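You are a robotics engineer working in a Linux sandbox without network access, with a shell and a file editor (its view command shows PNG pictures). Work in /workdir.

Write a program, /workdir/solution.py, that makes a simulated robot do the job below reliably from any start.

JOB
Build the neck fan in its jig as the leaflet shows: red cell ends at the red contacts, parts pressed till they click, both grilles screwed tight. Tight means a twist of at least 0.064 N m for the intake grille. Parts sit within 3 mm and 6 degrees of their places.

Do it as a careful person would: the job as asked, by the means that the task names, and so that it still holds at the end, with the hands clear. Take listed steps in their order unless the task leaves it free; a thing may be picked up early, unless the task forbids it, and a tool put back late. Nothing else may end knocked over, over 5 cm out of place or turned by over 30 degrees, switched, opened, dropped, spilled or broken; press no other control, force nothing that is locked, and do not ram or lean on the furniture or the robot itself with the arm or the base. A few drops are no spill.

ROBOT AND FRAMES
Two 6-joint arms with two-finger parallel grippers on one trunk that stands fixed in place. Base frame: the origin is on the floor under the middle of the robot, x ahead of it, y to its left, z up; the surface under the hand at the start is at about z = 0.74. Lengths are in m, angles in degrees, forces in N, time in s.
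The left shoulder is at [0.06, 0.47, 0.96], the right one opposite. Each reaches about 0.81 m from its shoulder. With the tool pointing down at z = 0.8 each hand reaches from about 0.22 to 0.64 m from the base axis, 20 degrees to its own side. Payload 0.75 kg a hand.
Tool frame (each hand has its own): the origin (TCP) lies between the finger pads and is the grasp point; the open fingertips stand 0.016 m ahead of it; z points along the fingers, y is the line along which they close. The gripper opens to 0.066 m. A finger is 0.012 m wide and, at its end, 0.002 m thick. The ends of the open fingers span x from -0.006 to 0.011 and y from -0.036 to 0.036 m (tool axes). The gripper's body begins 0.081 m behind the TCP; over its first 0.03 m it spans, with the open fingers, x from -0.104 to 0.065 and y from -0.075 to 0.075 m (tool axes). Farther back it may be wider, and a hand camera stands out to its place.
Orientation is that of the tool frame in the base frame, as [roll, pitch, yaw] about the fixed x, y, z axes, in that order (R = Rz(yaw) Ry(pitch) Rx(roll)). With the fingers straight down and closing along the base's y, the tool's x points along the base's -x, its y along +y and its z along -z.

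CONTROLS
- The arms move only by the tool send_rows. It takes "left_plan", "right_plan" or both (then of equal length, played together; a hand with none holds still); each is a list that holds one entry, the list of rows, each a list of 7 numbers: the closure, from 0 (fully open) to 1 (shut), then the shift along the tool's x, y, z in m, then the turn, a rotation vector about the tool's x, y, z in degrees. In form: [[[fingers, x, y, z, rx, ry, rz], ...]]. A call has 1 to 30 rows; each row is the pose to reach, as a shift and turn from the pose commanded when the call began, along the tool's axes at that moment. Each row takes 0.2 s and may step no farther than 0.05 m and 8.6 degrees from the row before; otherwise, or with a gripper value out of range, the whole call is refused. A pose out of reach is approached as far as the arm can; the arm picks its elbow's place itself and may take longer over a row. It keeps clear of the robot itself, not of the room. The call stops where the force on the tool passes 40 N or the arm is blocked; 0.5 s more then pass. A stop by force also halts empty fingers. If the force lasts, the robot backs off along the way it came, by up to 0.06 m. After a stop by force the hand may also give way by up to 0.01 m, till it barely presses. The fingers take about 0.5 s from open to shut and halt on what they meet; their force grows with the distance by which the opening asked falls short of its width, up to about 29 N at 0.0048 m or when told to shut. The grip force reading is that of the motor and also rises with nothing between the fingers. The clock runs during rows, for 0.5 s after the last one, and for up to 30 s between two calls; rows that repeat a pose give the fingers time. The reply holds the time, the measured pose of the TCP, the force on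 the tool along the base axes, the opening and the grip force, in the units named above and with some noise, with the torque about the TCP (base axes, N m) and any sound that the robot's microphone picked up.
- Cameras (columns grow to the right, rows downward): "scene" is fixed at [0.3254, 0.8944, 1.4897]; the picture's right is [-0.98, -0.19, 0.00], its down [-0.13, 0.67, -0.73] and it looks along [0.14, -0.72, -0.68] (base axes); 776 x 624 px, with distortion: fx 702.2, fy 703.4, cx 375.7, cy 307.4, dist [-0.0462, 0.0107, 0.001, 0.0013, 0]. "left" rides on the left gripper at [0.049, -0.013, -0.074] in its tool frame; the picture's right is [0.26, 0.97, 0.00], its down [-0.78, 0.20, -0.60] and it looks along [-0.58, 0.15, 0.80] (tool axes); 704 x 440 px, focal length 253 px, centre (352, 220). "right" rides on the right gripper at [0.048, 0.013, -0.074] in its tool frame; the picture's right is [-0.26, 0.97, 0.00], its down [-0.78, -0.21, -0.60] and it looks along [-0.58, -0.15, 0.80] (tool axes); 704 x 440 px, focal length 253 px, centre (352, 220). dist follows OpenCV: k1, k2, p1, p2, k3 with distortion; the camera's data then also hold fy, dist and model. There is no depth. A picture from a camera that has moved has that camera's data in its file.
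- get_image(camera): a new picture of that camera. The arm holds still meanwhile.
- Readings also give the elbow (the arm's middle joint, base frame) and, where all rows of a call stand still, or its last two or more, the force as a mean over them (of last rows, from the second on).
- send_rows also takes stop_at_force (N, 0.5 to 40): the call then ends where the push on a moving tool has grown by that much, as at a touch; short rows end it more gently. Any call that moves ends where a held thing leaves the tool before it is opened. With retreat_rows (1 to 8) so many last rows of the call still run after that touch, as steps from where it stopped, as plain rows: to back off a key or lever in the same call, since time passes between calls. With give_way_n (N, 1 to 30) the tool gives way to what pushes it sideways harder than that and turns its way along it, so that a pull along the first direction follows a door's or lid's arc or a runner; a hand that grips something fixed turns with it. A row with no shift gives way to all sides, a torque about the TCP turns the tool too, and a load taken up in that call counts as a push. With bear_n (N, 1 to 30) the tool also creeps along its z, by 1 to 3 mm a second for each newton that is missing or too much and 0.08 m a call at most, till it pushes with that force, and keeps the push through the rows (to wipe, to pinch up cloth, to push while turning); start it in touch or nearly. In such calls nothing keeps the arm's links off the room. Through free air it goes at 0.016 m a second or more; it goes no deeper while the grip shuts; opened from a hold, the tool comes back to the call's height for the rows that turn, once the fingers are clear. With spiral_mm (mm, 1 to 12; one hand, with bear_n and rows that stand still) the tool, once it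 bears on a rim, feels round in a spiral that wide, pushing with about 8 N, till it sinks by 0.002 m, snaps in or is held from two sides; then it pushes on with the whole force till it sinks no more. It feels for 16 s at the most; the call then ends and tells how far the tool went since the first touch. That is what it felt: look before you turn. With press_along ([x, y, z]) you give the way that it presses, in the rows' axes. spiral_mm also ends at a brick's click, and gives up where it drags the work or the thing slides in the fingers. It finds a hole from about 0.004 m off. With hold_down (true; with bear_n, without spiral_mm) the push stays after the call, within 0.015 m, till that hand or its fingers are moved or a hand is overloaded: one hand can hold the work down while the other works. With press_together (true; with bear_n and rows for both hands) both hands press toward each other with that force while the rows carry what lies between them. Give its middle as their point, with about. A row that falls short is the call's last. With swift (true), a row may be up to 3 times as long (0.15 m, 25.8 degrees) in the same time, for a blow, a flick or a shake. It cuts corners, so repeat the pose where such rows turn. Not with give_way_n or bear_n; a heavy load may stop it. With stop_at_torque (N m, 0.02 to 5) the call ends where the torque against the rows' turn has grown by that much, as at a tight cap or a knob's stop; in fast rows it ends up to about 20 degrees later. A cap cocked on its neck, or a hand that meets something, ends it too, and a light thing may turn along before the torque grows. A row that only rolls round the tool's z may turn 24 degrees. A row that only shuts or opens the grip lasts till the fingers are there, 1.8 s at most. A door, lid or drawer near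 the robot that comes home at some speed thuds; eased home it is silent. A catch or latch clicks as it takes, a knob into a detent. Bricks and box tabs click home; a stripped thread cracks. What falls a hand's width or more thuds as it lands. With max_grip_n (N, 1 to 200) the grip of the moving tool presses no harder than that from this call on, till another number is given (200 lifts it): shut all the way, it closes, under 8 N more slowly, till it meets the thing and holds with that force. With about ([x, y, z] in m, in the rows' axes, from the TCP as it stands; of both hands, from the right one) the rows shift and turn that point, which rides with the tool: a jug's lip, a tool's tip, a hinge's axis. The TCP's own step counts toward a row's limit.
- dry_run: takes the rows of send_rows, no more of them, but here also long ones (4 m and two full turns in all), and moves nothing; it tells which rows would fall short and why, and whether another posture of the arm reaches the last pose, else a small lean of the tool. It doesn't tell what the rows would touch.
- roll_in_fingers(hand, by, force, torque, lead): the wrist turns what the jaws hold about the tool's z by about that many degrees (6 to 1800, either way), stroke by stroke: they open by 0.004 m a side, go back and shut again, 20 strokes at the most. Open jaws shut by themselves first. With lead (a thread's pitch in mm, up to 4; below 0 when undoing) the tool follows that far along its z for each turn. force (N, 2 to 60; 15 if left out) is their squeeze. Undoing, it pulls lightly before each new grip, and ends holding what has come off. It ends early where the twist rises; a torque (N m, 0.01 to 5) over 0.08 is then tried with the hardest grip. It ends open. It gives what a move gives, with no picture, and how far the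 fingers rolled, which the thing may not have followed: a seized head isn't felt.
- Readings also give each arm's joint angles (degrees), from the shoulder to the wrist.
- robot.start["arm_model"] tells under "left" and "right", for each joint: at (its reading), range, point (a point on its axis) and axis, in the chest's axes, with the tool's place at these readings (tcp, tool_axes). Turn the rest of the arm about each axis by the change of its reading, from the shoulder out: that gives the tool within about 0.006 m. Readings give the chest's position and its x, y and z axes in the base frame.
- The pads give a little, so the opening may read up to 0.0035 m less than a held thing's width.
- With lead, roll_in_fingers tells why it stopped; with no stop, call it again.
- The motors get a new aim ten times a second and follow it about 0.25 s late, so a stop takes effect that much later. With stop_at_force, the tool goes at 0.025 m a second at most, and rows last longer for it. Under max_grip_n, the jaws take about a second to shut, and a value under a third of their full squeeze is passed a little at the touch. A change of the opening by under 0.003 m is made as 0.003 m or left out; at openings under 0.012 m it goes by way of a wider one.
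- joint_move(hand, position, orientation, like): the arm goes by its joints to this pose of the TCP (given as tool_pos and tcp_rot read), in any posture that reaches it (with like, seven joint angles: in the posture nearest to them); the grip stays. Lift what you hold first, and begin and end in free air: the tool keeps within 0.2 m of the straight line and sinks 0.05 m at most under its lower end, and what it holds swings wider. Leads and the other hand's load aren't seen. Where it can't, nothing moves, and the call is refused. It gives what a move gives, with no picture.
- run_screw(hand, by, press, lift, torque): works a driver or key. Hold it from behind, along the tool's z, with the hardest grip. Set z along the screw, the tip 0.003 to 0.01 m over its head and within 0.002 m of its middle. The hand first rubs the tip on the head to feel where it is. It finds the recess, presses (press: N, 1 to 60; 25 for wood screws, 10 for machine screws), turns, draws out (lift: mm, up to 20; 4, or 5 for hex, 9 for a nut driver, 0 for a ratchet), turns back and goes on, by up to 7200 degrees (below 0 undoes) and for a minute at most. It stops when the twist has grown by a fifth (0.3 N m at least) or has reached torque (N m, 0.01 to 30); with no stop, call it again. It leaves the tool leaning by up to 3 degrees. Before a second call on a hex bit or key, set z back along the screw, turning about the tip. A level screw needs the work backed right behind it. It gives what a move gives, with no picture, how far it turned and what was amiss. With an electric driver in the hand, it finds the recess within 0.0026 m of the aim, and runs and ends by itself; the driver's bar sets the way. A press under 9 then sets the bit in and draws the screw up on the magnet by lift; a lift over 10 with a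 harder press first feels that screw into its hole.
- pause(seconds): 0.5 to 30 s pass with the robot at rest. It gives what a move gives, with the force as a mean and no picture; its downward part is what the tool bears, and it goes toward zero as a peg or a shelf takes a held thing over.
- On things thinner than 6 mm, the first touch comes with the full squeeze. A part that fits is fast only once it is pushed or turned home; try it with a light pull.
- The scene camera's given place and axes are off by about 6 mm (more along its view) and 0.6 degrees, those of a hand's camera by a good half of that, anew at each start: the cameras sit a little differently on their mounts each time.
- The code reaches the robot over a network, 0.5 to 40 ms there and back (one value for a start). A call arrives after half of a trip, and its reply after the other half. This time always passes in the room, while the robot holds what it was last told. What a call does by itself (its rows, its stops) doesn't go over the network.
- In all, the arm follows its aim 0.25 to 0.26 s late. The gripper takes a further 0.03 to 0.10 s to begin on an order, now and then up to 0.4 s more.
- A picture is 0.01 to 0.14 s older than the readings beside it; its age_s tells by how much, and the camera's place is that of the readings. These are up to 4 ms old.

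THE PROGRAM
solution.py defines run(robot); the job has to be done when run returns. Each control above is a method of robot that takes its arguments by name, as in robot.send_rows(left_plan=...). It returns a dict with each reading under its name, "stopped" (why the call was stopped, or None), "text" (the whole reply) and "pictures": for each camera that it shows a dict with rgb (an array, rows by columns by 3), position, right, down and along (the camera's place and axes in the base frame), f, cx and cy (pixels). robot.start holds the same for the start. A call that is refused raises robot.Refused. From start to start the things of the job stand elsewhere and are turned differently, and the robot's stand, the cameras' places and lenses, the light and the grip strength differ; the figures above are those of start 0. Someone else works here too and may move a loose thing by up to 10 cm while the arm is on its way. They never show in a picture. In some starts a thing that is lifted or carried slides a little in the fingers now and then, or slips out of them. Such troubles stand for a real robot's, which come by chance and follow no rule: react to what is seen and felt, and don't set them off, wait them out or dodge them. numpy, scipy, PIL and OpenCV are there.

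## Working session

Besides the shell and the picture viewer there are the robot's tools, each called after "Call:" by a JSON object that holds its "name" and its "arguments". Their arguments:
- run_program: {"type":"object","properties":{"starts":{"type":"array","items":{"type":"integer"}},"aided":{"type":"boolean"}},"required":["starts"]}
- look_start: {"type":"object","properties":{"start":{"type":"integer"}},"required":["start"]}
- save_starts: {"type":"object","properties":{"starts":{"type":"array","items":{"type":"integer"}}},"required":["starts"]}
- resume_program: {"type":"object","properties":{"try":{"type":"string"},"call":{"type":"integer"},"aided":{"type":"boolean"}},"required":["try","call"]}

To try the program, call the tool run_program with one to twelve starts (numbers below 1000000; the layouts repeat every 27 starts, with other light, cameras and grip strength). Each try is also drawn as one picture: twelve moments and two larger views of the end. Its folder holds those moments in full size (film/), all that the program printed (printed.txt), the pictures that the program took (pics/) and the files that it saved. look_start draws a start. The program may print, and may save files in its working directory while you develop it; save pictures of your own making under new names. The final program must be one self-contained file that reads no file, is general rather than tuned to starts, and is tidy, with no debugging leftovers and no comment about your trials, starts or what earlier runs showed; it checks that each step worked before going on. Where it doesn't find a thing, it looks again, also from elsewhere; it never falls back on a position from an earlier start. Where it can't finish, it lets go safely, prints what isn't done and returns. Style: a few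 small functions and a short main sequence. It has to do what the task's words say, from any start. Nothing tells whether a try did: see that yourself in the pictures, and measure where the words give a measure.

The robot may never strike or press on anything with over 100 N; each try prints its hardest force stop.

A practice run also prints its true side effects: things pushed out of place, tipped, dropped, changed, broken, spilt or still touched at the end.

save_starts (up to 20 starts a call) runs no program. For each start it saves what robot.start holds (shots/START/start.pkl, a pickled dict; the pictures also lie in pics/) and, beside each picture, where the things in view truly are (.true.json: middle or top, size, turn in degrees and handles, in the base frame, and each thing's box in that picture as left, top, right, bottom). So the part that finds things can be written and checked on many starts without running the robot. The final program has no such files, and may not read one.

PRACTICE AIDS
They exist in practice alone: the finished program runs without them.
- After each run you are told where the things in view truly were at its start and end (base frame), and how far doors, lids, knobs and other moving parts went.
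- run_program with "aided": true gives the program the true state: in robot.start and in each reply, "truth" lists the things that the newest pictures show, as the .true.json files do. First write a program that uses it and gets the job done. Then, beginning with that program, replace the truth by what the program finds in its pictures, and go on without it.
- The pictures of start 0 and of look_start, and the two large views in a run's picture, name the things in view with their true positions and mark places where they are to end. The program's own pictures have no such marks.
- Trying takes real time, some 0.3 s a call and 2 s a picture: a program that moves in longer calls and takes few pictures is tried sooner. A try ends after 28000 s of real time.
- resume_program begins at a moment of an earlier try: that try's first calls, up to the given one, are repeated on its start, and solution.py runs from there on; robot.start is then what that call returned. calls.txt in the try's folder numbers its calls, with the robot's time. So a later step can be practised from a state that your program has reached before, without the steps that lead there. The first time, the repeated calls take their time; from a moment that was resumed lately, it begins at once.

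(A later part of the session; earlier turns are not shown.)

Call:
{"name": "run_program", "arguments": {"starts": [164,117,134,183,184,185,186,187,188,189,190,191], "aided": true}}

```text
start 164: the program ran to its end; ended at 2433 s after 1451 calls; force stops 0; side effects: none; picture: runs/054_start164/film.png
truly, at the start (base frame, m): blower motor middle [0.502, -0.107, 0.745], turned 146.0 degrees; white impeller middle [0.324, -0.132, 0.749], turned 173.0 degrees; purple cell middle [0.31, 0.344, 0.754], turned -92.0 degrees; charge board middle [0.361, 0.248, 0.748], turned -135.0 degrees; socket cover middle [0.505, 0.26, 0.749], turned -90.0 degrees; intake grille middle [0.488, -0.166, 0.745], turned -92.0 degrees; blower motor middle [0.302, -0.211, 0.745], turned -140.0 degrees; white impeller middle [0.411, -0.204, 0.749], turned 155.0 degrees; purple cell middle [0.308, 0.3, 0.754], turned -92.0 degrees; switch board middle [0.252, -0.275, 0.746], turned -100.0 degrees; button cover middle [0.454, 0.423, 0.749], turned -118.0 degrees; intake grille middle [0.337, -0.318, 0.745], turned -15.0 degrees; orange button middle [0.281, -0.018, 0.745], turned 13.0 degrees; neck pad middle [0.577, -0.243, 0.747], turned -102.0 degrees; neck fan shell middle [0.454, 0.07, 0.765], turned -90.0 degrees; cell cradle middle [0.309, 0.323, 0.744], turned -92.0 degrees
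truly, at the end (base frame, m): white impeller middle [0.37, 0.135, 0.762], turned -156.0 degrees; socket cover middle [0.425, 0.136, 0.767], turned -89.0 degrees; intake grille middle [0.37, 0.135, 0.781], turned -104.0 degrees; white impeller middle [0.371, 0.003, 0.762], turned 109.0 degrees; button cover middle [0.426, 0.004, 0.767], turned -90.0 degrees; intake grille middle [0.371, 0.003, 0.781], turned -15.0 degrees; orange button middle [0.281, -0.018, 0.745], turned 13.0 degrees; neck pad middle [0.598, -0.225, 0.769], turned -86.0 degrees; cell cradle middle [0.309, 0.323, 0.744], turned -92.0 degrees; neck fan shell middle [0.454, 0.07, 0.765], turned -90.0 degrees
pad: it slipped out of the fingers
pad: it was not found
pad: it was not found
pad: it was not found
pad: it was not found
Stopped: the pad could not be fitted.
Not done: pad, button
wall 3836 cpu 604

start 117: the program ran to its end; ended at 2250 s after 1569 calls; force stops 0; side effects: none; picture: runs/054_start117/film.png
truly, at the start (base frame, m): blower motor middle [0.37, 0.011, 0.745], turned -179.0 degrees; white impeller middle [0.482, -0.32, 0.749], turned 85.0 degrees; purple cell middle [0.435, 0.363, 0.754], turned -120.0 degrees; charge board middle [0.416, 0.265, 0.748], turned -115.0 degrees; socket cover middle [0.604, 0.26, 0.749], turned -94.0 degrees; intake grille middle [0.55, -0.132, 0.745], turned 172.0 degrees; blower motor middle [0.354, -0.2, 0.745], turned -49.0 degrees; white impeller middle [0.451, -0.126, 0.749], turned 27.0 degrees; purple cell middle [0.413, 0.325, 0.754], turned -120.0 degrees; switch board middle [0.367, -0.102, 0.746], turned -90.0 degrees; button cover middle [0.64, 0.368, 0.749], turned 93.0 degrees; intake grille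 middle [0.464, -0.216, 0.745], turned -70.0 degrees; orange button middle [0.589, -0.188, 0.745], turned -53.0 degrees; neck pad middle [0.657, -0.21, 0.747], turned 83.0 degrees; neck fan shell middle [0.553, 0.07, 0.765], turned -90.0 degrees; cell cradle middle [0.424, 0.345, 0.744], turned -120.0 degrees
truly, at the end (base frame, m): white impeller middle [0.469, 0.004, 0.762], turned 70.0 degrees; charge board middle [0.589, 0.135, 0.764], turned 89.0 degrees; socket cover middle [0.524, 0.136, 0.767], turned -90.0 degrees; intake grille middle [0.47, 0.136, 0.781], turned -144.0 degrees; white impeller middle [0.47, 0.136, 0.762], turned 149.0 degrees; switch board middle [0.588, 0.003, 0.769], turned 89.0 degrees; button cover middle [0.524, 0.004, 0.767], turned -90.0 degrees; intake grille middle [0.469, 0.004, 0.781], turned -26.0 degrees; orange button middle [0.588, 0.003, 0.782], turned -84.0 degrees; neck pad middle [0.638, 0.069, 0.769], turned -91.0 degrees; cell cradle middle [0.423, 0.342, 0.744], turned -120.0 degrees
motor: it is not where it was
The neck fan is built.
wall 3663 cpu 292

start 134: the program ran to its end; ended at 2116 s after 1428 calls; force stops 0; side effects: none; picture: runs/054_start134/film.png
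truly, at the start (base frame, m): blower motor middle [0.333, 0.076, 0.745], turned -85.0 degrees; white impeller middle [0.446, -0.11, 0.749], turned 104.0 degrees; purple cell middle [0.304, 0.302, 0.754], turned -82.0 degrees; charge board middle [0.33, 0.118, 0.748], turned 66.0 degrees; socket cover middle [0.334, 0.447, 0.749], turned -179.0 degrees; intake grille middle [0.458, -0.201, 0.745], turned 89.0 degrees; blower motor middle [0.376, -0.104, 0.745], turned -7.0 degrees; white impeller middle [0.373, -0.283, 0.749], turned -121.0 degrees; purple cell middle [0.31, 0.259, 0.754], turned -82.0 degrees; switch board middle [0.357, 0.0, 0.746], turned 124.0 degrees; button cover middle [0.559, 0.388, 0.749], turned -20.0 degrees; intake grille middle [0.477, -0.269, 0.745], turned 100.0 degrees; orange button middle [0.343, -0.198, 0.745], turned -3.0 degrees; neck pad middle [0.613, -0.16, 0.747], turned -104.0 degrees; cell cradle middle [0.307, 0.282, 0.744], turned -82.0 degrees; neck fan shell middle [0.504, 0.07, 0.765], turned -90.0 degrees
truly, at the end (base frame, m): white impeller middle [0.421, 0.136, 0.762], turned 163.0 degrees; charge board middle [0.54, 0.136, 0.764], turned 90.0 degrees; socket cover middle [0.476, 0.136, 0.767], turned -90.0 degrees; intake grille middle [0.421, 0.136, 0.781], turned 134.0 degrees; button cover middle [0.475, 0.004, 0.767], turned -90.0 degrees; intake grille middle [0.421, 0.004, 0.781], turned 131.0 degrees; orange button middle [0.54, 0.004, 0.782], turned 177.0 degrees; neck pad middle [0.589, 0.07, 0.769], turned -90.0 degrees; cell cradle middle [0.306, 0.282, 0.744], turned -82.0 degrees; neck fan shell middle [0.504, 0.07, 0.765], turned -90.0 degrees
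cell: it slipped out of the fingers
The neck fan is built.
wall 3337 cpu 341

start 183: the program ran to its end; ended at 1008 s after 551 calls; force stops 0; side effects: none; picture: runs/054_start183/film.png
truly, at the start (base frame, m): blower motor middle [0.477, -0.227, 0.745], turned -79.0 degrees; white impeller middle [0.365, -0.241, 0.749], turned 179.0 degrees; purple cell middle [0.39, 0.298, 0.754], turned -89.0 degrees; charge board middle [0.338, 0.076, 0.748], turned -130.0 degrees; socket cover middle [0.548, 0.266, 0.749], turned -85.0 degrees; intake grille middle [0.518, -0.138, 0.745], turned -57.0 degrees; blower motor middle [0.354, 0.021, 0.745], turned 123.0 degrees; white impeller middle [0.41, -0.141, 0.749], turned -115.0 degrees; purple cell middle [0.391, 0.254, 0.754], turned -89.0 degrees; switch board middle [0.316, 0.161, 0.746], turned -75.0 degrees; button cover middle [0.557, 0.447, 0.749], turned -24.0 degrees; intake grille middle [0.567, -0.242, 0.745], turned -150.0 degrees; orange button middle [0.372, -0.028, 0.745], turned -106.0 degrees; neck pad middle [0.648, -0.182, 0.747], turned 91.0 degrees; cell cradle middle [0.391, 0.277, 0.744], turned -89.0 degrees; neck fan shell middle [0.554, 0.07, 0.765], turned -90.0 degrees
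truly, at the end (base frame, m): white impeller middle [0.471, 0.003, 0.762], turned -106.0 degrees; purple cell middle [0.539, 0.135, 0.761], turned -90.0 degrees; charge board middle [0.338, 0.076, 0.748], turned -130.0 degrees; socket cover middle [0.552, 0.278, 0.749], turned -91.0 degrees; intake grille middle [0.518, -0.138, 0.745], turned -57.0 degrees; white impeller middle [0.471, 0.135, 0.762], turned -131.0 degrees; purple cell middle [0.511, 0.239, 0.749], turned 92.0 degrees; switch board middle [0.316, 0.161, 0.746], turned -75.0 degrees; button cover middle [0.557, 0.447, 0.749], turned -24.0 degrees; intake grille middle [0.567, -0.242, 0.745], turned -150.0 degrees; orange button middle [0.372, -0.028, 0.745], turned -106.0 degrees; neck pad middle [0.648, -0.182, 0.747], turned 91.0 degrees; cell cradle middle [0.39, 0.277, 0.744], turned -89.0 degrees
cell: it slipped out of the fingers
cell: no hand can take it to its place
cell: no hand can take it to its place
cell: no hand can take it to its place
cell: no hand can take it to its place
cell: no hand can take it to its place
cell: no hand can take it to its place
cell: no hand can take it to its place
cell: no hand can take it to its place
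cell: no hand can take it to its place
cell: no hand can take it to its place
cell: no hand can take it to its place
cell: no hand can take it to its place
cell: no hand can take it to its place
Stopped: the cell could not be fitted.
Not done: cell, switch board, charge board, socket cover, button cover, grille, grille, pad, button
wall 2474 cpu 485

start 184: the program ran to its end; ended at 2360 s after 1711 calls; force stops 2, the hardest at 40 N; side effects: none; picture: runs/054_start184/film.png
truly, at the start (base frame, m): blower motor middle [0.433, 0.111, 0.745], turned 93.0 degrees; white impeller middle [0.516, -0.15, 0.749], turned -147.0 degrees; purple cell middle [0.432, 0.337, 0.754], turned -62.0 degrees; charge board middle [0.384, -0.017, 0.748], turned 8.0 degrees; socket cover middle [0.62, 0.31, 0.749], turned -90.0 degrees; intake grille middle [0.598, -0.1, 0.745], turned 172.0 degrees; blower motor middle [0.464, -0.046, 0.745], turned -80.0 degrees; white impeller middle [0.6, -0.032, 0.749], turned 86.0 degrees; purple cell middle [0.453, 0.298, 0.754], turned -62.0 degrees; switch board middle [0.426, -0.108, 0.746], turned 12.0 degrees; button cover middle [0.689, 0.447, 0.749], turned -152.0 degrees; intake grille middle [0.601, -0.303, 0.745], turned -173.0 degrees; orange button middle [0.399, 0.07, 0.745], turned 152.0 degrees; neck pad middle [0.69, -0.118, 0.747], turned -85.0 degrees; cell cradle middle [0.442, 0.319, 0.744], turned -62.0 degrees; neck fan shell middle [0.604, 0.12, 0.765], turned -90.0 degrees
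truly, at the end (base frame, m): white impeller middle [0.519, 0.054, 0.762], turned -117.0 degrees; socket cover middle [0.574, 0.186, 0.767], turned -90.0 degrees; intake grille middle [0.519, 0.186, 0.781], turned 84.0 degrees; white impeller middle [0.519, 0.186, 0.762], turned 27.0 degrees; switch board middle [0.638, 0.054, 0.769], turned 90.0 degrees; button cover middle [0.574, 0.054, 0.767], turned -90.0 degrees; intake grille middle [0.519, 0.054, 0.781], turned -126.0 degrees; orange button middle [0.638, 0.054, 0.782], turned 108.0 degrees; neck pad middle [0.688, 0.12, 0.769], turned -90.0 degrees; cell cradle middle [0.441, 0.319, 0.744], turned -62.0 degrees; neck fan shell middle [0.603, 0.12, 0.765], turned -90.0 degrees
motor: it is not where it was
grille: it is not where it was
The neck fan is built.
wall 3530 cpu 277

start 185: the program ran to its end; ended at 2223 s after 1457 calls; force stops 0; side effects: none; picture: runs/054_start185/film.png
truly, at the start (base frame, m): blower motor middle [0.322, 0.142, 0.745], turned 70.0 degrees; white impeller middle [0.36, -0.058, 0.749], turned 9.0 degrees; purple cell middle [0.36, 0.411, 0.754], turned -83.0 degrees; charge board middle [0.294, 0.303, 0.748], turned 28.0 degrees; socket cover middle [0.55, 0.393, 0.749], turned -68.0 degrees; intake grille middle [0.455, -0.023, 0.745], turned 37.0 degrees; blower motor middle [0.289, 0.239, 0.745], turned -159.0 degrees; white impeller middle [0.409, -0.155, 0.749], turned -36.0 degrees; purple cell middle [0.365, 0.367, 0.754], turned -83.0 degrees; switch board middle [0.547, 0.019, 0.746], turned -70.0 degrees; button cover middle [0.566, 0.574, 0.749], turned 119.0 degrees; intake grille middle [0.573, -0.037, 0.745], turned 3.0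 degrees; orange button middle [0.302, -0.045, 0.745], turned 78.0 degrees; neck pad middle [0.679, -0.111, 0.747], turned 75.0 degrees; cell cradle middle [0.362, 0.39, 0.744], turned -83.0 degrees; neck fan shell middle [0.504, 0.17, 0.765], turned -90.0 degrees
truly, at the end (base frame, m): white impeller middle [0.419, 0.237, 0.762], turned -126.0 degrees; charge board middle [0.538, 0.236, 0.764], turned 90.0 degrees; socket cover middle [0.474, 0.237, 0.767], turned -90.0 degrees; intake grille middle [0.419, 0.237, 0.781], turned 85.0 degrees; switch board middle [0.538, 0.105, 0.769], turned 90.0 degrees; button cover middle [0.474, 0.105, 0.767], turned -90.0 degrees; intake grille middle [0.419, 0.105, 0.781], turned 122.0 degrees; orange button middle [0.538, 0.105, 0.781], turned 96.0 degrees; neck pad middle [0.588, 0.17, 0.769], turned -90.0 degrees; cell cradle middle [0.363, 0.39, 0.744], turned -83.0 degrees; neck fan shell middle [0.503, 0.171, 0.765], turned -90.0 degrees
switch board: it is not where it was
grille: it is not where it was
The neck fan is built.
wall 3616 cpu 428

start 186: the program ran to its end; ended at 2087 s after 1409 calls; force stops 0; side effects: none; picture: runs/054_start186/film.png
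truly, at the start (base frame, m): blower motor middle [0.331, -0.092, 0.745], turned -54.0 degrees; white impeller middle [0.539, -0.297, 0.749], turned -48.0 degrees; purple cell middle [0.363, 0.326, 0.754], turned -60.0 degrees; charge board middle [0.321, 0.214, 0.748], turned -65.0 degrees; socket cover middle [0.537, 0.32, 0.749], turned -89.0 degrees; intake grille middle [0.539, -0.088, 0.745], turned 91.0 degrees; blower motor middle [0.403, -0.265, 0.745], turned 0.0 degrees; white impeller middle [0.327, -0.021, 0.749], turned 176.0 degrees; purple cell middle [0.385, 0.288, 0.754], turned -60.0 degrees; switch board middle [0.288, 0.339, 0.746], turned 43.0 degrees; button cover middle [0.501, 0.514, 0.749], turned 152.0 degrees; intake grille middle [0.51, -0.195, 0.745], turned -99.0 degrees; orange button middle [0.485, -0.114, 0.745], turned -99.0 degrees; neck pad middle [0.649, -0.163, 0.747], turned 116.0 degrees; cell cradle middle [0.373, 0.308, 0.744], turned -60.0 degrees; neck fan shell middle [0.504, 0.12, 0.765], turned -90.0 degrees
truly, at the end (base frame, m): socket cover middle [0.475, 0.185, 0.767], turned -90.0 degrees; switch board middle [0.539, 0.053, 0.769], turned -92.0 degrees; button cover middle [0.475, 0.053, 0.767], turned -90.0 degrees; orange button middle [0.539, 0.053, 0.782], turned -52.0 degrees; neck pad middle [0.589, 0.119, 0.769], turned -90.0 degrees; cell cradle middle [0.372, 0.31, 0.744], turned -59.0 degrees; neck fan shell middle [0.504, 0.119, 0.765], turned -90.0 degrees
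The neck fan is built.
wall 3295 cpu 307

start 187: the program ran to its end; ended at 1914 s after 1334 calls; force stops 0; side effects: none; picture: runs/054_start187/film.png
truly, at the start (base frame, m): blower motor middle [0.327, -0.071, 0.745], turned 172.0 degrees; white impeller middle [0.282, -0.299, 0.749], turned -92.0 degrees; purple cell middle [0.309, 0.135, 0.754], turned -63.0 degrees; charge board middle [0.296, 0.019, 0.748], turned 159.0 degrees; socket cover middle [0.577, 0.159, 0.749], turned -167.0 degrees; intake grille middle [0.435, -0.253, 0.745], turned 117.0 degrees; blower motor middle [0.318, -0.144, 0.745], turned 151.0 degrees; white impeller middle [0.408, -0.435, 0.749], turned 73.0 degrees; purple cell middle [0.329, 0.096, 0.754], turned -63.0 degrees; switch board middle [0.41, 0.185, 0.746], turned -88.0 degrees; button cover middle [0.523, 0.319, 0.749], turned 95.0 degrees; intake grille middle [0.425, -0.348, 0.745], turned -140.0 degrees; orange button middle [0.442, 0.107, 0.745], turned -45.0 degrees; neck pad middle [0.59, -0.362, 0.747], turned -101.0 degrees; neck fan shell middle [0.503, -0.08, 0.765], turned -90.0 degrees; cell cradle middle [0.319, 0.117, 0.744], turned -63.0 degrees
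truly, at the end (base frame, m): socket cover middle [0.475, -0.015, 0.767], turned -90.0 degrees; intake grille middle [0.42, -0.015, 0.781], turned 119.0 degrees; white impeller middle [0.421, -0.147, 0.762], turned 103.0 degrees; button cover middle [0.475, -0.147, 0.767], turned -90.0 degrees; intake grille middle [0.421, -0.147, 0.781], turned -110.0 degrees; orange button middle [0.54, -0.146, 0.782], turned -165.0 degrees; neck pad middle [0.589, -0.08, 0.769], turned -90.0 degrees; cell cradle middle [0.318, 0.115, 0.744], turned -64.0 degrees; neck fan shell middle [0.504, -0.08, 0.765], turned -90.0 degrees
The neck fan is built.
wall 3078 cpu 222

start 188: the program ran to its end; ended at 1969 s after 1354 calls; force stops 0; side effects: none; picture: runs/054_start188/film.png
truly, at the start (base frame, m): blower motor middle [0.333, 0.076, 0.745], turned -85.0 degrees; white impeller middle [0.446, -0.11, 0.749], turned 104.0 degrees; purple cell middle [0.304, 0.302, 0.754], turned -82.0 degrees; charge board middle [0.33, 0.118, 0.748], turned 66.0 degrees; socket cover middle [0.334, 0.447, 0.749], turned -179.0 degrees; intake grille middle [0.458, -0.201, 0.745], turned 89.0 degrees; blower motor middle [0.376, -0.104, 0.745], turned -7.0 degrees; white impeller middle [0.373, -0.283, 0.749], turned -121.0 degrees; purple cell middle [0.31, 0.259, 0.754], turned -82.0 degrees; switch board middle [0.357, 0.0, 0.746], turned 124.0 degrees; button cover middle [0.559, 0.388, 0.749], turned -20.0 degrees; intake grille middle [0.477, -0.269, 0.745], turned 100.0 degrees; orange button middle [0.343, -0.198, 0.745], turned -3.0 degrees; neck pad middle [0.613, -0.16, 0.747], turned -104.0 degrees; cell cradle middle [0.306, 0.282, 0.744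], turned -82.0 degrees; neck fan shell middle [0.503, 0.07, 0.765], turned -90.0 degrees
truly, at the end (base frame, m): charge board middle [0.539, 0.135, 0.764], turned 88.0 degrees; socket cover middle [0.475, 0.136, 0.767], turned -90.0 degrees; intake grille middle [0.42, 0.136, 0.781], turned 119.0 degrees; switch board middle [0.538, 0.003, 0.769], turned 90.0 degrees; button cover middle [0.474, 0.004, 0.767], turned -91.0 degrees; intake grille middle [0.419, 0.004, 0.781], turned 143.0 degrees; orange button middle [0.538, 0.003, 0.782], turned 161.0 degrees; neck pad middle [0.588, 0.069, 0.769], turned -91.0 degrees; cell cradle middle [0.306, 0.282, 0.744], turned -81.0 degrees; neck fan shell middle [0.503, 0.069, 0.765], turned -90.0 degrees
The neck fan is built.
wall 3205 cpu 316

start 189: the program ran to its end; ended at 2336 s after 1572 calls; force stops 0; side effects: none; picture: runs/054_start189/film.png
truly, at the start (base frame, m): blower motor middle [0.441, -0.098, 0.745], turned -173.0 degrees; white impeller middle [0.315, 0.046, 0.749], turned -104.0 degrees; purple cell middle [0.327, 0.411, 0.754], turned -107.0 degrees; charge board middle [0.444, -0.025, 0.748], turned -7.0 degrees; socket cover middle [0.564, 0.391, 0.749], turned -77.0 degrees; intake grille middle [0.558, -0.009, 0.745], turned -96.0 degrees; blower motor middle [0.385, -0.108, 0.745], turned -4.0 degrees; white impeller middle [0.281, -0.102, 0.749], turned -135.0 degrees; purple cell middle [0.314, 0.369, 0.754], turned -107.0 degrees; switch board middle [0.361, 0.133, 0.749], turned 45.0 degrees; button cover middle [0.583, 0.501, 0.749], turned 90.0 degrees; intake grille middle [0.575, -0.114, 0.745], turned -137.0 degrees; orange button middle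 [0.351, -0.057, 0.745], turned 125.0 degrees; neck pad middle [0.665, -0.091, 0.747], turned 89.0 degrees; neck fan shell middle [0.503, 0.17, 0.765], turned -90.0 degrees; cell cradle middle [0.321, 0.391, 0.744], turned -107.0 degrees
truly, at the end (base frame, m): white impeller middle [0.419, 0.237, 0.762], turned -59.0 degrees; charge board middle [0.538, 0.237, 0.764], turned -90.0 degrees; socket cover middle [0.474, 0.237, 0.767], turned -90.0 degrees; intake grille middle [0.419, 0.237, 0.781], turned 51.0 degrees; switch board middle [0.538, 0.105, 0.769], turned 90.0 degrees; button cover middle [0.474, 0.105, 0.767], turned -90.0 degrees; intake grille middle [0.419, 0.105, 0.781], turned -92.0 degrees; orange button middle [0.538, 0.105, 0.782], turned -177.0 degrees; neck pad middle [0.588, 0.171, 0.769], turned -90.0 degrees; cell cradle middle [0.321, 0.39, 0.744], turned -107.0 degrees; neck fan shell middle [0.503, 0.171, 0.765], turned -90.0 degrees
charge board: the spot for it is taken
pad: the fingers met something on the way down
The neck fan is built.
wall 3692 cpu 407

start 190: the program ran to its end; ended at 2179 s after 1473 calls; force stops 0; side effects: none; picture: runs/054_start190/film.png
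truly, at the start (base frame, m): blower motor middle [0.322, 0.085, 0.745], turned 175.0 degrees; white impeller middle [0.417, -0.359, 0.749], turned -112.0 degrees; purple cell middle [0.329, 0.203, 0.754], turned -108.0 degrees; charge board middle [0.329, -0.01, 0.748], turned 19.0 degrees; socket cover middle [0.585, 0.24, 0.749], turned -87.0 degrees; intake grille middle [0.476, -0.172, 0.745], turned 127.0 degrees; blower motor middle [0.365, -0.134, 0.745], turned 153.0 degrees; white impeller middle [0.343, -0.323, 0.749], turned 1.0 degrees; purple cell middle [0.315, 0.161, 0.754], turned -108.0 degrees; switch board middle [0.434, 0.158, 0.746], turned 83.0 degrees; button cover middle [0.476, 0.399, 0.749], turned -33.0 degrees; intake grille middle [0.458, -0.279, 0.745], turned -88.0 degrees; orange button middle [0.267, -0.139, 0.745], turned 65.0 degrees; neck pad middle [0.583, -0.286, 0.747], turned -81.0 degrees; neck fan shell middle [0.503, 0.02, 0.765], turned -90.0 degrees; cell cradle middle [0.322, 0.183, 0.744], turned -108.0 degrees
truly, at the end (base frame, m): white impeller middle [0.419, -0.046, 0.762], turned -64.0 degrees; socket cover middle [0.474, 0.086, 0.767], turned -90.0 degrees; intake grille middle [0.42, 0.086, 0.781], turned 124.0 degrees; white impeller middle [0.42, 0.086, 0.762], turned 25.0 degrees; switch board middle [0.538, -0.047, 0.769], turned -90.0 degrees; button cover middle [0.474, -0.046, 0.767], turned -90.0 degrees; intake grille middle [0.419, -0.046, 0.781], turned -74.0 degrees; orange button middle [0.538, -0.047, 0.782], turned -117.0 degrees; neck pad middle [0.588, 0.019, 0.769], turned -90.0 degrees; cell cradle middle [0.322, 0.183, 0.744], turned -108.0 degrees
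impeller: it is not where it was
The neck fan is built.
wall 3461 cpu 278

start 191: the program ran to its end; ended at 2041 s after 1381 calls; force stops 0; side effects: none; picture: runs/054_start191/film.png
truly, at the start (base frame, m): blower motor middle [0.502, -0.107, 0.745], turned 146.0 degrees; white impeller middle [0.324, -0.132, 0.749], turned 173.0 degrees; purple cell middle [0.31, 0.344, 0.754], turned -92.0 degrees; charge board middle [0.361, 0.248, 0.748], turned -135.0 degrees; socket cover middle [0.505, 0.26, 0.749], turned -90.0 degrees; intake grille middle [0.488, -0.166, 0.745], turned -92.0 degrees; blower motor middle [0.302, -0.211, 0.745], turned -140.0 degrees; white impeller middle [0.411, -0.204, 0.749], turned 155.0 degrees; purple cell middle [0.308, 0.3, 0.754], turned -92.0 degrees; switch board middle [0.252, -0.275, 0.746], turned -100.0 degrees; button cover middle [0.454, 0.423, 0.749], turned -118.0 degrees; intake grille middle [0.337, -0.318, 0.745], turned -15.0 degrees; orange button middle [0.281, -0.018, 0.745], turned 13.0 degrees; neck pad middle [0.577, -0.243, 0.747], turned -102.0 degrees; neck fan shell middle [0.454, 0.07, 0.765], turned -90.0 degrees; cell cradle middle [0.309, 0.323, 0.744], turned -92.0 degrees
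truly, at the end (base frame, m): white impeller middle [0.369, 0.137, 0.762], turned -150.0 degrees; socket cover middle [0.424, 0.137, 0.767], turned -90.0 degrees; intake grille middle [0.369, 0.137, 0.781], turned -102.0 degrees; white impeller middle [0.369, 0.005, 0.762], turned 126.0 degrees; switch board middle [0.488, 0.004, 0.769], turned -89.0 degrees; button cover middle [0.424, 0.005, 0.767], turned -90.0 degrees; intake grille middle [0.369, 0.005, 0.781], turned -15.0 degrees; orange button middle [0.488, 0.004, 0.782], turned 76.0 degrees; neck pad middle [0.538, 0.07, 0.769], turned -90.0 degrees; neck fan shell middle [0.453, 0.07, 0.765], turned -90.0 degrees
The neck fan is built.
wall 3279 cpu 322
```

View /workdir/runs/054_start164/film.png

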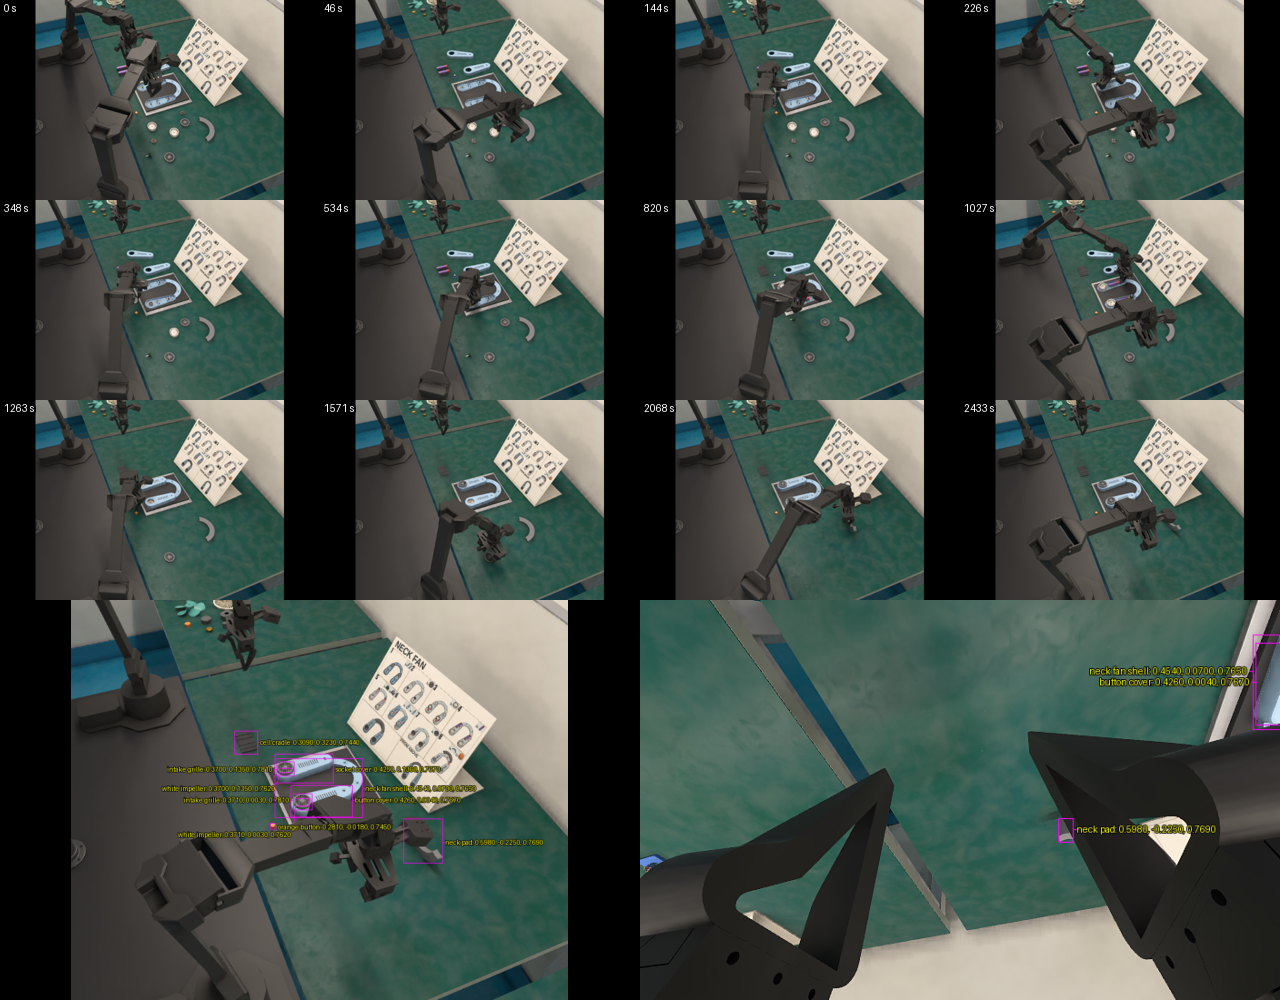

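View /workdir/runs/054_start183/film.png

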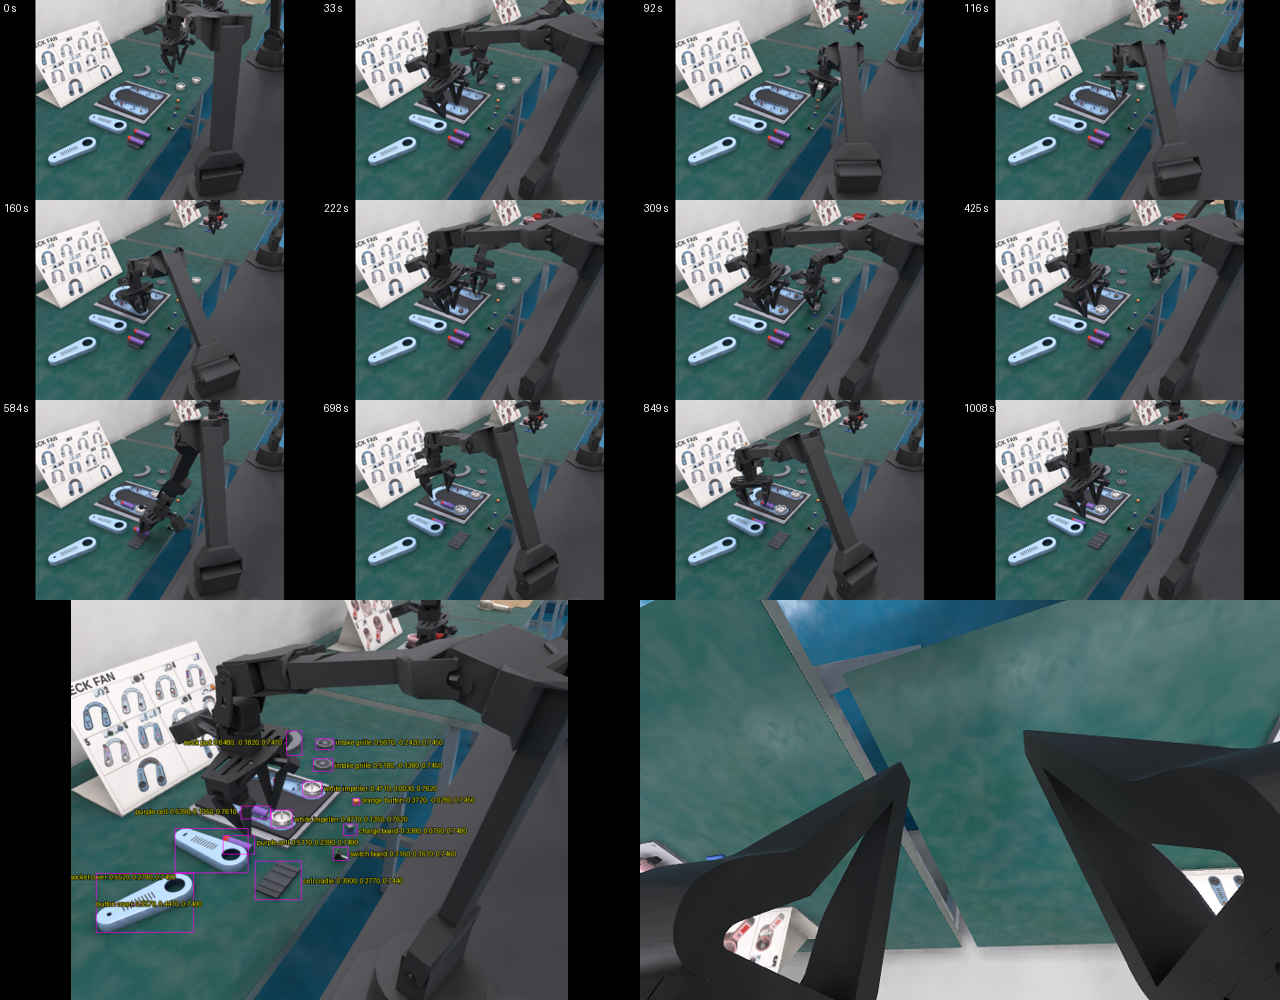

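```bash
cd /workdir; python dev/sm.py '054_start164' '054_start183' '054_start186' | cut -c1-260; ls runs/054_start164 | head -50 | tr '\n' ' '; ls runs/054_start164/film
```

```text
##### 054_start164
58 motor R 133,-177,0>-84,-36 0/0 w22.3 c20.4
97 motor L -83,-34,0>F 8/8 w22.3 c20.4 t(-0.2,0.2,-0.3) P17!
170 motor R -68,-282,-1>F 8/8 w22.3 c20.4 t(0.6,1.6,28.0) s(1.0,0.3,7.2) s(0.8,-0.6,-0.1) P14!
224 impell R -46,-203,0>-84,-36 0/0 w44.2 c42.9
265 impell L -84,-35,0>F 0/0 w44.2 c41.4 t(1.1,-1.3,-0.0) P17!
331 impell R 41,-274,0>F 0/0 w44.2 c41.1 t(1.2,0.7,1.8) s(1.5,0.9,1.1) P14!
397 cell L -57,277,14>F 0/0 w18.2 c16.8 t(0.3,-0.5,6.8) s(0.5,-0.5,1.5) P!
443 cell L -61,235,14>F 0/12 w18.2 c16.8 t(0.5,-0.8,6.6) s(0.4,-0.4,1.0) P!
496 switch R -107,-349,10>-13,-162 8/8 w23 c21.9
538 switch L -13,-161,8>-117,390 40/38 w23 c21.9
579 switch L -115,390,0>F 24/24 w12 c10.8 t(0.8,-0.4,-0.7) P15!
634 charge L -8,178,0>F 0/0 w11.3 c10.8 t(-0.1,-0.4,4.2) s(0.6,-0.3,0.4) P20!
686 socket L 84,192,0>F 0/0 w53.03 c52.5 t(1.6,-1.1,4.2) s(0.2,0.6,1.2) P19!
744 button L 40,382,-1>F 8/8 w53.03 c52.5 t(0.5,-0.8,1.1) P9!
798 grille R 118,-237,0>-84,-36 0/0 w47.2 c46.8
846 grille L -84,-35,0>F 0/0 w47.2 c46.8 t(-0.1,0.2,2.7) s(0.6,-0.7,1.1) ~170 ~170 ~170 ~169 ~170 ~170 ~58..
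1011 grille R -35,-389,-1>F 0/0 w47.2 c46.8 t(0.1,-0.8,1.7) s(-0.8,-2.8,0.1) ~119 ~169 ~170 ~169 ~170 ~170 ~111..
1190 pad R 223,-318,0>F 40/40 w24.2 c23.7 {[ 1214 STOPPED stopped (right hand): the held thing left the tool; the commanded pose is now the measured one } **pad: it slipped out of the fingers **pad: it was not found **Stopped: the pad could not be fitted. **No
##### 054_start183
58 motor L -116,-49,-1>F 8/8 w22.3 c20.5 t(0.7,-0.5,-0.6) P15!
125 motor R 7,-297,-1>F 16/16 w22.3 c20.5 t(0.8,1.8,7.1) s(0.7,1.7,3.3) P9!
196 impell R -61,-212,0>-108,-48 0/0 w44.2 c42.3
243 impell L -107,-47,0>F 0/0 w44.2 c42.8 t(-0.0,-0.0,-0.1) P15!
302 impell R -106,-311,0>F 16/16 w44.2 c42.0 t(1.9,1.5,-0.3) P15!
366 cell L -79,228,9>F 8/8 w18.2 c17.0 t(0.7,-1.5,5.4) s(0.5,-1.5,0.1) P!
415 cell L -77,184,10>F 27/27 w18.2 c16.8 {[ 440 STOPPED stopped (left hand): the held thing left the tool; the commanded pose is now the measured one ]} **cell: it slipped out of the fingers **cell: no hand can take it to its place **Stopped: the cell could n
##### 054_start186
63 motor L -87,-212,-1>F 16/16 w22.3 c20.8 t(1.2,-1.1,-0.7) P15!
130 motor R -15,-385,-1>-144,-96 0/0 w22.3 c20.4
170 motor L -144,-96,0>F 8/8 w22.3 c20.4 t(0.8,-1.1,0.1) P15!
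239 impell L -90,-141,0>F 0/0 w44.2 c40.7 t(-0.8,0.5,18.9) s(1.4,-1.6,-0.0) P18!
297 impell R 123,-418,0>-108,-144 0/0 w44.2 c42.2
338 impell L -108,-144,0>F 0/0 w44.2 c42.6 t(0.9,-0.8,18.1) s(-0.2,-0.9,-0.0) P18!
396 cell L -55,207,14>F 0/0 w18.2 c16.8 t(1.4,-0.9,6.0) s(1.1,-0.7,1.2) P!
441 cell L -33,172,9>F 8/8 w18.2 c16.8 t(0.7,-0.9,6.1) s(0.6,-0.7,-0.3) P!
491 switch L -140,231,10>-90,-48 40/38 w23 c21.8
538 switch L -89,-50,0>F 24/24 w12 c10.7 t(0.1,-0.5,-0.1) P15!
598 charge L -95,94,0>F 0/0 w11.3 c10.7 t(3.1,-1.0,4.2) s(0.6,0.5,0.2) P17!
662 socket L 65,200,0>F 0/0 w53.03 c52.5 t(1.4,-1.1,5.0) s(-1.7,0.8,1.8) P20!
721 button L 108,443,-1>F 8/8 w53.03 c52.5 t(-0.2,-1.0,1.8) s(0.1,-1.4,1.3) P!
776 grille R 121,-208,0>-108,-144 16/16 w47.2 c45.4
822 grille L -108,-143,0>F 0/0 w47.2 c45.4 t(-0.6,0.6,0.8) ~170 ~170 ~170 ~170 ~170 ~169 ~63.
990 grille R 96,-316,0>F 16/16 w47.2 c46.2 t(0.4,1.2,0.8) ~20 ~169 ~169 ~169 ~170 ~169 ~170 ~40....
1206 pad R 220,-292,0>-96,-240 40/40 w24.2 c23.9
1247 pad L -97,-240,0>F 16/16 w24.2 c23.5 t(0.7,-0.3,4.5) s(0.7,-0.6,-0.1) P14!
1310 button R 67,-235,0>-84,-156 0/0 w14.0 c12.8
1351 button L -83,-155,0>F 16/16 w14.0 c12.6 t(1.0,-1.2,1.6) s(0.6,-0.8,0.9) P! **The neck fan is built. **wall 3295 cpu 307
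calls.txt ck_00_58.pkl ck_00_97.pkl ck_01_170.pkl ck_02_224.pkl ck_02_265.pkl ck_03_331.pkl ck_04_397.pkl ck_05_443.pkl ck_06_496.pkl ck_06_538.pkl ck_06_579.pkl ck_07_634.pkl ck_08_686.pkl ck_09_744.pkl ck_10_798.pkl ck_10_846.pkl ck_11_1011.pkl ck_12_1190.pkl ck_12_1214.pkl ck_12_1279.pkl ck_12_1350.pkl ck_12_1392.pkl film film.png hv_1219.pkl hv_1225.pkl hv_1229.pkl hv_1232.pkl hv_1239.pkl hv_1241.pkl hv_1243.pkl hv_1246.pkl hv_1249.pkl hv_1251.pkl hv_1258.pkl hv_1262.pkl hv_1269.pkl hv_1273.pkl hv_1275.pkl hv_1277.pkl hv_1279.pkl hv_1282.pkl hv_1289.pkl hv_1293.pkl hv_1296.pkl hv_1302.pkl hv_1304.pkl hv_1308.pkl hv_1312.pkl 00_0s.png
01_46s.png
02_144s.png
03_226s.png
04_348s.png
05_534s.png
06_820s.png
07_1027s.png
08_1263s.png
09_1571s.png
10_2068s.png
11_2433s.png
```

```bash
cd /workdir; tail -75 runs/054_start164/log.txt | cut -c1-200; ls runs/054_start164/pics | tail -45 | tr '\n' ' '; cat dev/mont.py; sed -n '/cell L -77/,$p' runs/054_start183/log.txt | head -5; tail -50 runs/054_start183/log.txt | cut -c1-200
```

```text
    snap 67
  hunt [ 214.9  -215.72] 0.07 [ 232.19 -292.56   22.8    44.91  -22.62  169.15]
  closer 0.0 [ 208.08 -369.62   34.02  -81.29    7.21 -158.1 ]
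    snap 68
  hunt [ 204.15 -314.85] 0.03 [ 229.83 -298.29   21.83  -63.28   25.51 -164.91]
  closer 0.0 [ 283.86 -220.36   -5.     -3.83   27.31   93.89]
    snap 69
  hunt [ 204.15 -314.85] 0.02 [ 277.58 -218.24  -15.37   57.76  -10.58  128.71]
  hunt [ 115 -245] 0.02 [ 233.5  -298.92   24.56   27.62    1.72  170.23]
  hunt [115 -25] 0.02 [-85.37 306.72  -6.   -28.25  29.85  51.49]
  hunt [ 115 -445] 0.01 [ 210.08 -290.13   -6.1    -7.13   -7.05   59.47]
  hunt [ -95 -245] 0.0 [ 300.39 -354.27    1.41  -20.9   -24.99 -101.22]
  hunt [-95 -25] 0.03 [ 279.97 -322.07    2.24   -7.97   13.43  136.  ]
  closer 0.0 [ 269.12 -203.44   18.95   45.86  -17.08  112.36]
    snap 70
  hunt [-95 -25] 0.03 [ 245.12 -310.48   26.69  -14.34   24.5   143.25]
  closer 0.0 [ 264.94 -205.02   -5.86  -15.32   15.27   -1.94]
    snap 71
  hunt [ -95 -445] 0.01 [ 289.28 -284.52   -4.27    9.1     2.34 -156.88]
  hunt [115 195] 0.0 [154.26  33.97  40.1   -4.48  -2.34  12.26]
  hunt [-95 195] 0.03 [ 285.05 -384.13    5.79  -27.53   19.32  163.59]
  closer 0.0 [ 152.77 -302.64  -25.62  -27.04    2.05   71.43]
    snap 72
  hunt [-95 195] 0.02 [ 271.37 -432.36   11.96   -5.73   36.81   46.35]
  hunt [115 395] 0.0 [241.29 636.18  21.56   0.94   8.8   87.84]
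  hunt [-95 395] 0.0 [-71.79 241.32   4.84  18.88   6.23 -10.66]
pad: it was not found
CK 12 1350
  hunt [ 214.9  -215.72] 0.1 [ 239.91 -278.06   11.94   44.13   -4.92  160.22]
  closer 0.01 [ 226.25 -253.54   18.19   47.61    5.92  140.64]
    snap 73
  hunt [ 214.9  -215.72] 0.02 [ 247.83 -271.95    4.59   36.63   -7.55  159.88]
  hunt [ 204.15 -314.85] 0.02 [ 235.35 -316.52    7.67  -66.83   15.66 -147.79]
  hunt [ 190 -170] 0.02 [ 259.88 -349.18    0.87  -36.46  -30.48 -162.4 ]
  hunt [ 190 -370] 0.01 [ 249.59 -312.78   -3.62  -36.73    7.36 -149.14]
  hunt [ -20 -170] 0.03 [ 255.34 -315.43    7.31   -1.28   25.03  174.63]
  closer 0.0 [ 242.07 -491.92  -25.38    0.18    3.42   94.69]
    snap 74
  hunt [ -20 -170] 0.01 [ 276.15 -394.8     5.42   -7.75   -1.77   20.8 ]
  hunt [190  50] 0.0 [150.58 -82.61   7.99 -19.31 -17.03  29.46]
  hunt [ -20 -370] 0.02 [ 271.72 -271.97   -1.44   -5.29   15.03 -168.24]
  hunt [-20  50] 0.02 [ 283.24 -376.5     1.53   28.4   -15.39 -171.08]
  hunt [190 270] 0.0 [222.3   54.89  21.48  -5.09  -6.65   0.48]
  hunt [-20 270] 0.0 [-110.06  246.73   -5.23   42.43   30.57 -123.91]
  hunt [190 470] 0.0 [332.56 664.7   14.55  -8.37  24.42 -26.35]
  hunt [-20 470] 0.0 [176.65 637.24   6.09 -39.95  47.85  95.66]
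pad: it was not found
CK 12 1392
  hunt [ 214.9  -215.72] 0.11 [ 232.66 -295.89   23.77  -45.25   -7.79 -170.72]
  closer 0.0 [ 234.6  -348.26   23.31  -46.83  -16.13 -145.25]
    snap 75
  hunt [ 214.9  -215.72] 0.07 [ 235.94 -282.96   16.88   45.1     4.82  168.83]
  closer 0.0 [ 234.86 -390.6     8.35  -33.39   21.67 -135.68]
    snap 76
  hunt [ 204.15 -314.85] 0.03 [ 216.01 -190.57   16.61   20.07   23.76   40.54]
  hunt [  65 -295] 0.03 [ 263.44 -273.55   -6.22  -23.8    11.27 -176.14]
  closer 0.0 [ 271.99 -183.61   23.77    3.47   -7.05  -25.47]
    snap 77
  hunt [  65 -295] 0.02 [ 261.73 -276.11   -4.68  -23.18   11.28 -173.89]
  hunt [ 65 -75] 0.0 [ 281.15 -232.29   -5.84  -16.38    3.76  -55.33]
  hunt [  65 -495] 0.0 [ 198.57 -669.03   16.79    0.74   25.07  130.31]
  hunt [-145 -295] 0.03 [-58.53 270.2    6.98   0.14  21.92   1.26]
  closer 0.0 [ -28.92  176.52  -36.4    34.84   38.57 -127.58]
    snap 78
  hunt [-145 -295] 0.01 [-60.69 241.71   1.36  -6.64  19.49 -20.8 ]
  hunt [-145  -75] 0.01 [-62.42 243.88   3.64  -9.48  22.63 -14.48]
  hunt [ 65 145] 0.0 [ 126.44 -126.89  -11.56   22.42    0.39 -108.3 ]
  hunt [-145 -495] 0.02 [ 284.31 -281.65    3.35   11.84   -7.36 -157.51]
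  hunt [-145  145] 0.02 [ 283.6  -367.83    8.63   32.35  -10.38 -172.63]
  hunt [ 65 345] 0.0 [155.69 605.85  -1.05  -8.2    4.83  36.66]
  hunt [-145  345] 0.01 [-49.5  212.85   4.65   3.09  39.41  20.45]
pad: it was not found
Stopped: the pad could not be fitted.
Not done: pad, button
wall 3836 cpu 604
663_left.png 692_left.json 692_left.png 699_left.json 699_left.png 712_left.json 712_left.png 720_left.json 720_left.png 743_left.json 743_left.png 752_left.json 752_left.png 766_left.json 766_left.png 774_left.json 774_left.png 804_left.json 804_left.png 813_left.json 813_left.png 827_left.json 827_left.png 833_left.json 833_left.png 860_right.json 860_right.png 867_right.json 867_right.png 879_right.json 879_right.png 909_left.json 909_left.png 915_left.json 915_left.png 927_left.json 927_left.png 935_left.json 935_left.png 958_left.json 958_left.png 979_left.json 979_left.png 998_left.json 998_left.png import sys
from PIL import Image, ImageDraw
# mont.py out cols scale rot files...
out,cols,sc,rot=sys.argv[1],int(sys.argv[2]),float(sys.argv[3]),int(sys.argv[4])
fs=sys.argv[5:]
ims=[Image.open(f).convert('RGB').rotate(rot,expand=True) for f in fs]
ims=[i.resize((int(i.width*sc),int(i.height*sc)),Image.LANCZOS) for i in ims]
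w=max(i.width for i in ims);h=max(i.height for i in ims)
M=Image.new('RGB',(cols*w,-(-len(ims)//cols)*h))
for k,i in enumerate(ims):
    ImageDraw.Draw(i).text((3,3),fs[k].split('/')[-1],fill=(255,255,0))
    M.paste(i,((k%cols)*w,(k//cols)*h))
M.save(out)
    snap 29
cell: no hand can take it to its place
CK 05 475
  hunt [ 41.26 168.68] 0.3 [ 40.51 168.27   9.38  -0.43   0.39   2.02]
  closer 0.12 [ 40.9  168.64   9.64  -1.    -0.65   2.23]
    snap 30
cell: no hand can take it to its place
CK 05 483
  hunt [ 40.9  168.64] 0.3 [ 40.45 168.27   9.41  -0.58   0.27   2.09]
  closer 0.13 [ 41.14 168.81   9.79  -0.73  -1.     2.5 ]
    snap 31
cell: no hand can take it to its place
CK 05 491
  hunt [ 41.14 168.81] 0.3 [ 40.67 168.28   9.21  -0.35   0.52   1.88]
  closer 0.13 [ 41.05 168.67   9.53  -1.49  -0.74   2.37]
    snap 32
cell: no hand can take it to its place
CK 05 499
  hunt [ 41.05 168.67] 0.28 [ 40.54 168.26   9.2   -0.43   0.7    2.05]
  closer 0.12 [ 41.09 168.42   9.25  -0.82  -0.52   2.23]
    snap 33
cell: no hand can take it to its place
CK 05 507
  hunt [ 41.09 168.42] 0.28 [ 40.77 168.29   9.12  -0.5    1.06   1.91]
  closer 0.12 [ 41.12 168.62   9.51  -0.39  -0.43   2.03]
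    snap 34
cell: no hand can take it to its place
CK 05 515
  hunt [ 41.12 168.62] 0.3 [ 40.71 168.38   9.3   -0.56   0.08   1.99]
  closer 0.13 [ 41.25 168.45   9.21  -1.27  -0.51   2.15]
    snap 35
cell: no hand can take it to its place
CK 05 523
  hunt [ 41.25 168.45] 0.28 [ 40.64 168.28   9.07  -0.45   0.73   1.94]
  closer 0.14 [ 41.16 168.61   9.41  -1.68  -0.28   1.97]
    snap 36
cell: no hand can take it to its place
CK 05 531
  hunt [ 41.16 168.61] 0.3 [ 40.59 168.24   9.15  -0.57   0.63   2.04]
  closer 0.14 [ 41.08 168.75   9.7   -1.56  -0.9    2.42]
    snap 37
cell: no hand can take it to its place
CK 05 539
  hunt [ 41.08 168.75] 0.32 [ 40.56 168.31   9.34  -0.76   0.35   2.01]
  closer 0.14 [ 41.18 168.83   9.89  -1.09  -0.83   2.48]
    snap 38
cell: no hand can take it to its place
Stopped: the cell could not be fitted.
Not done: cell, switch board, charge board, socket cover, button cover, grille, grille, pad, button
wall 2474 cpu 485
```

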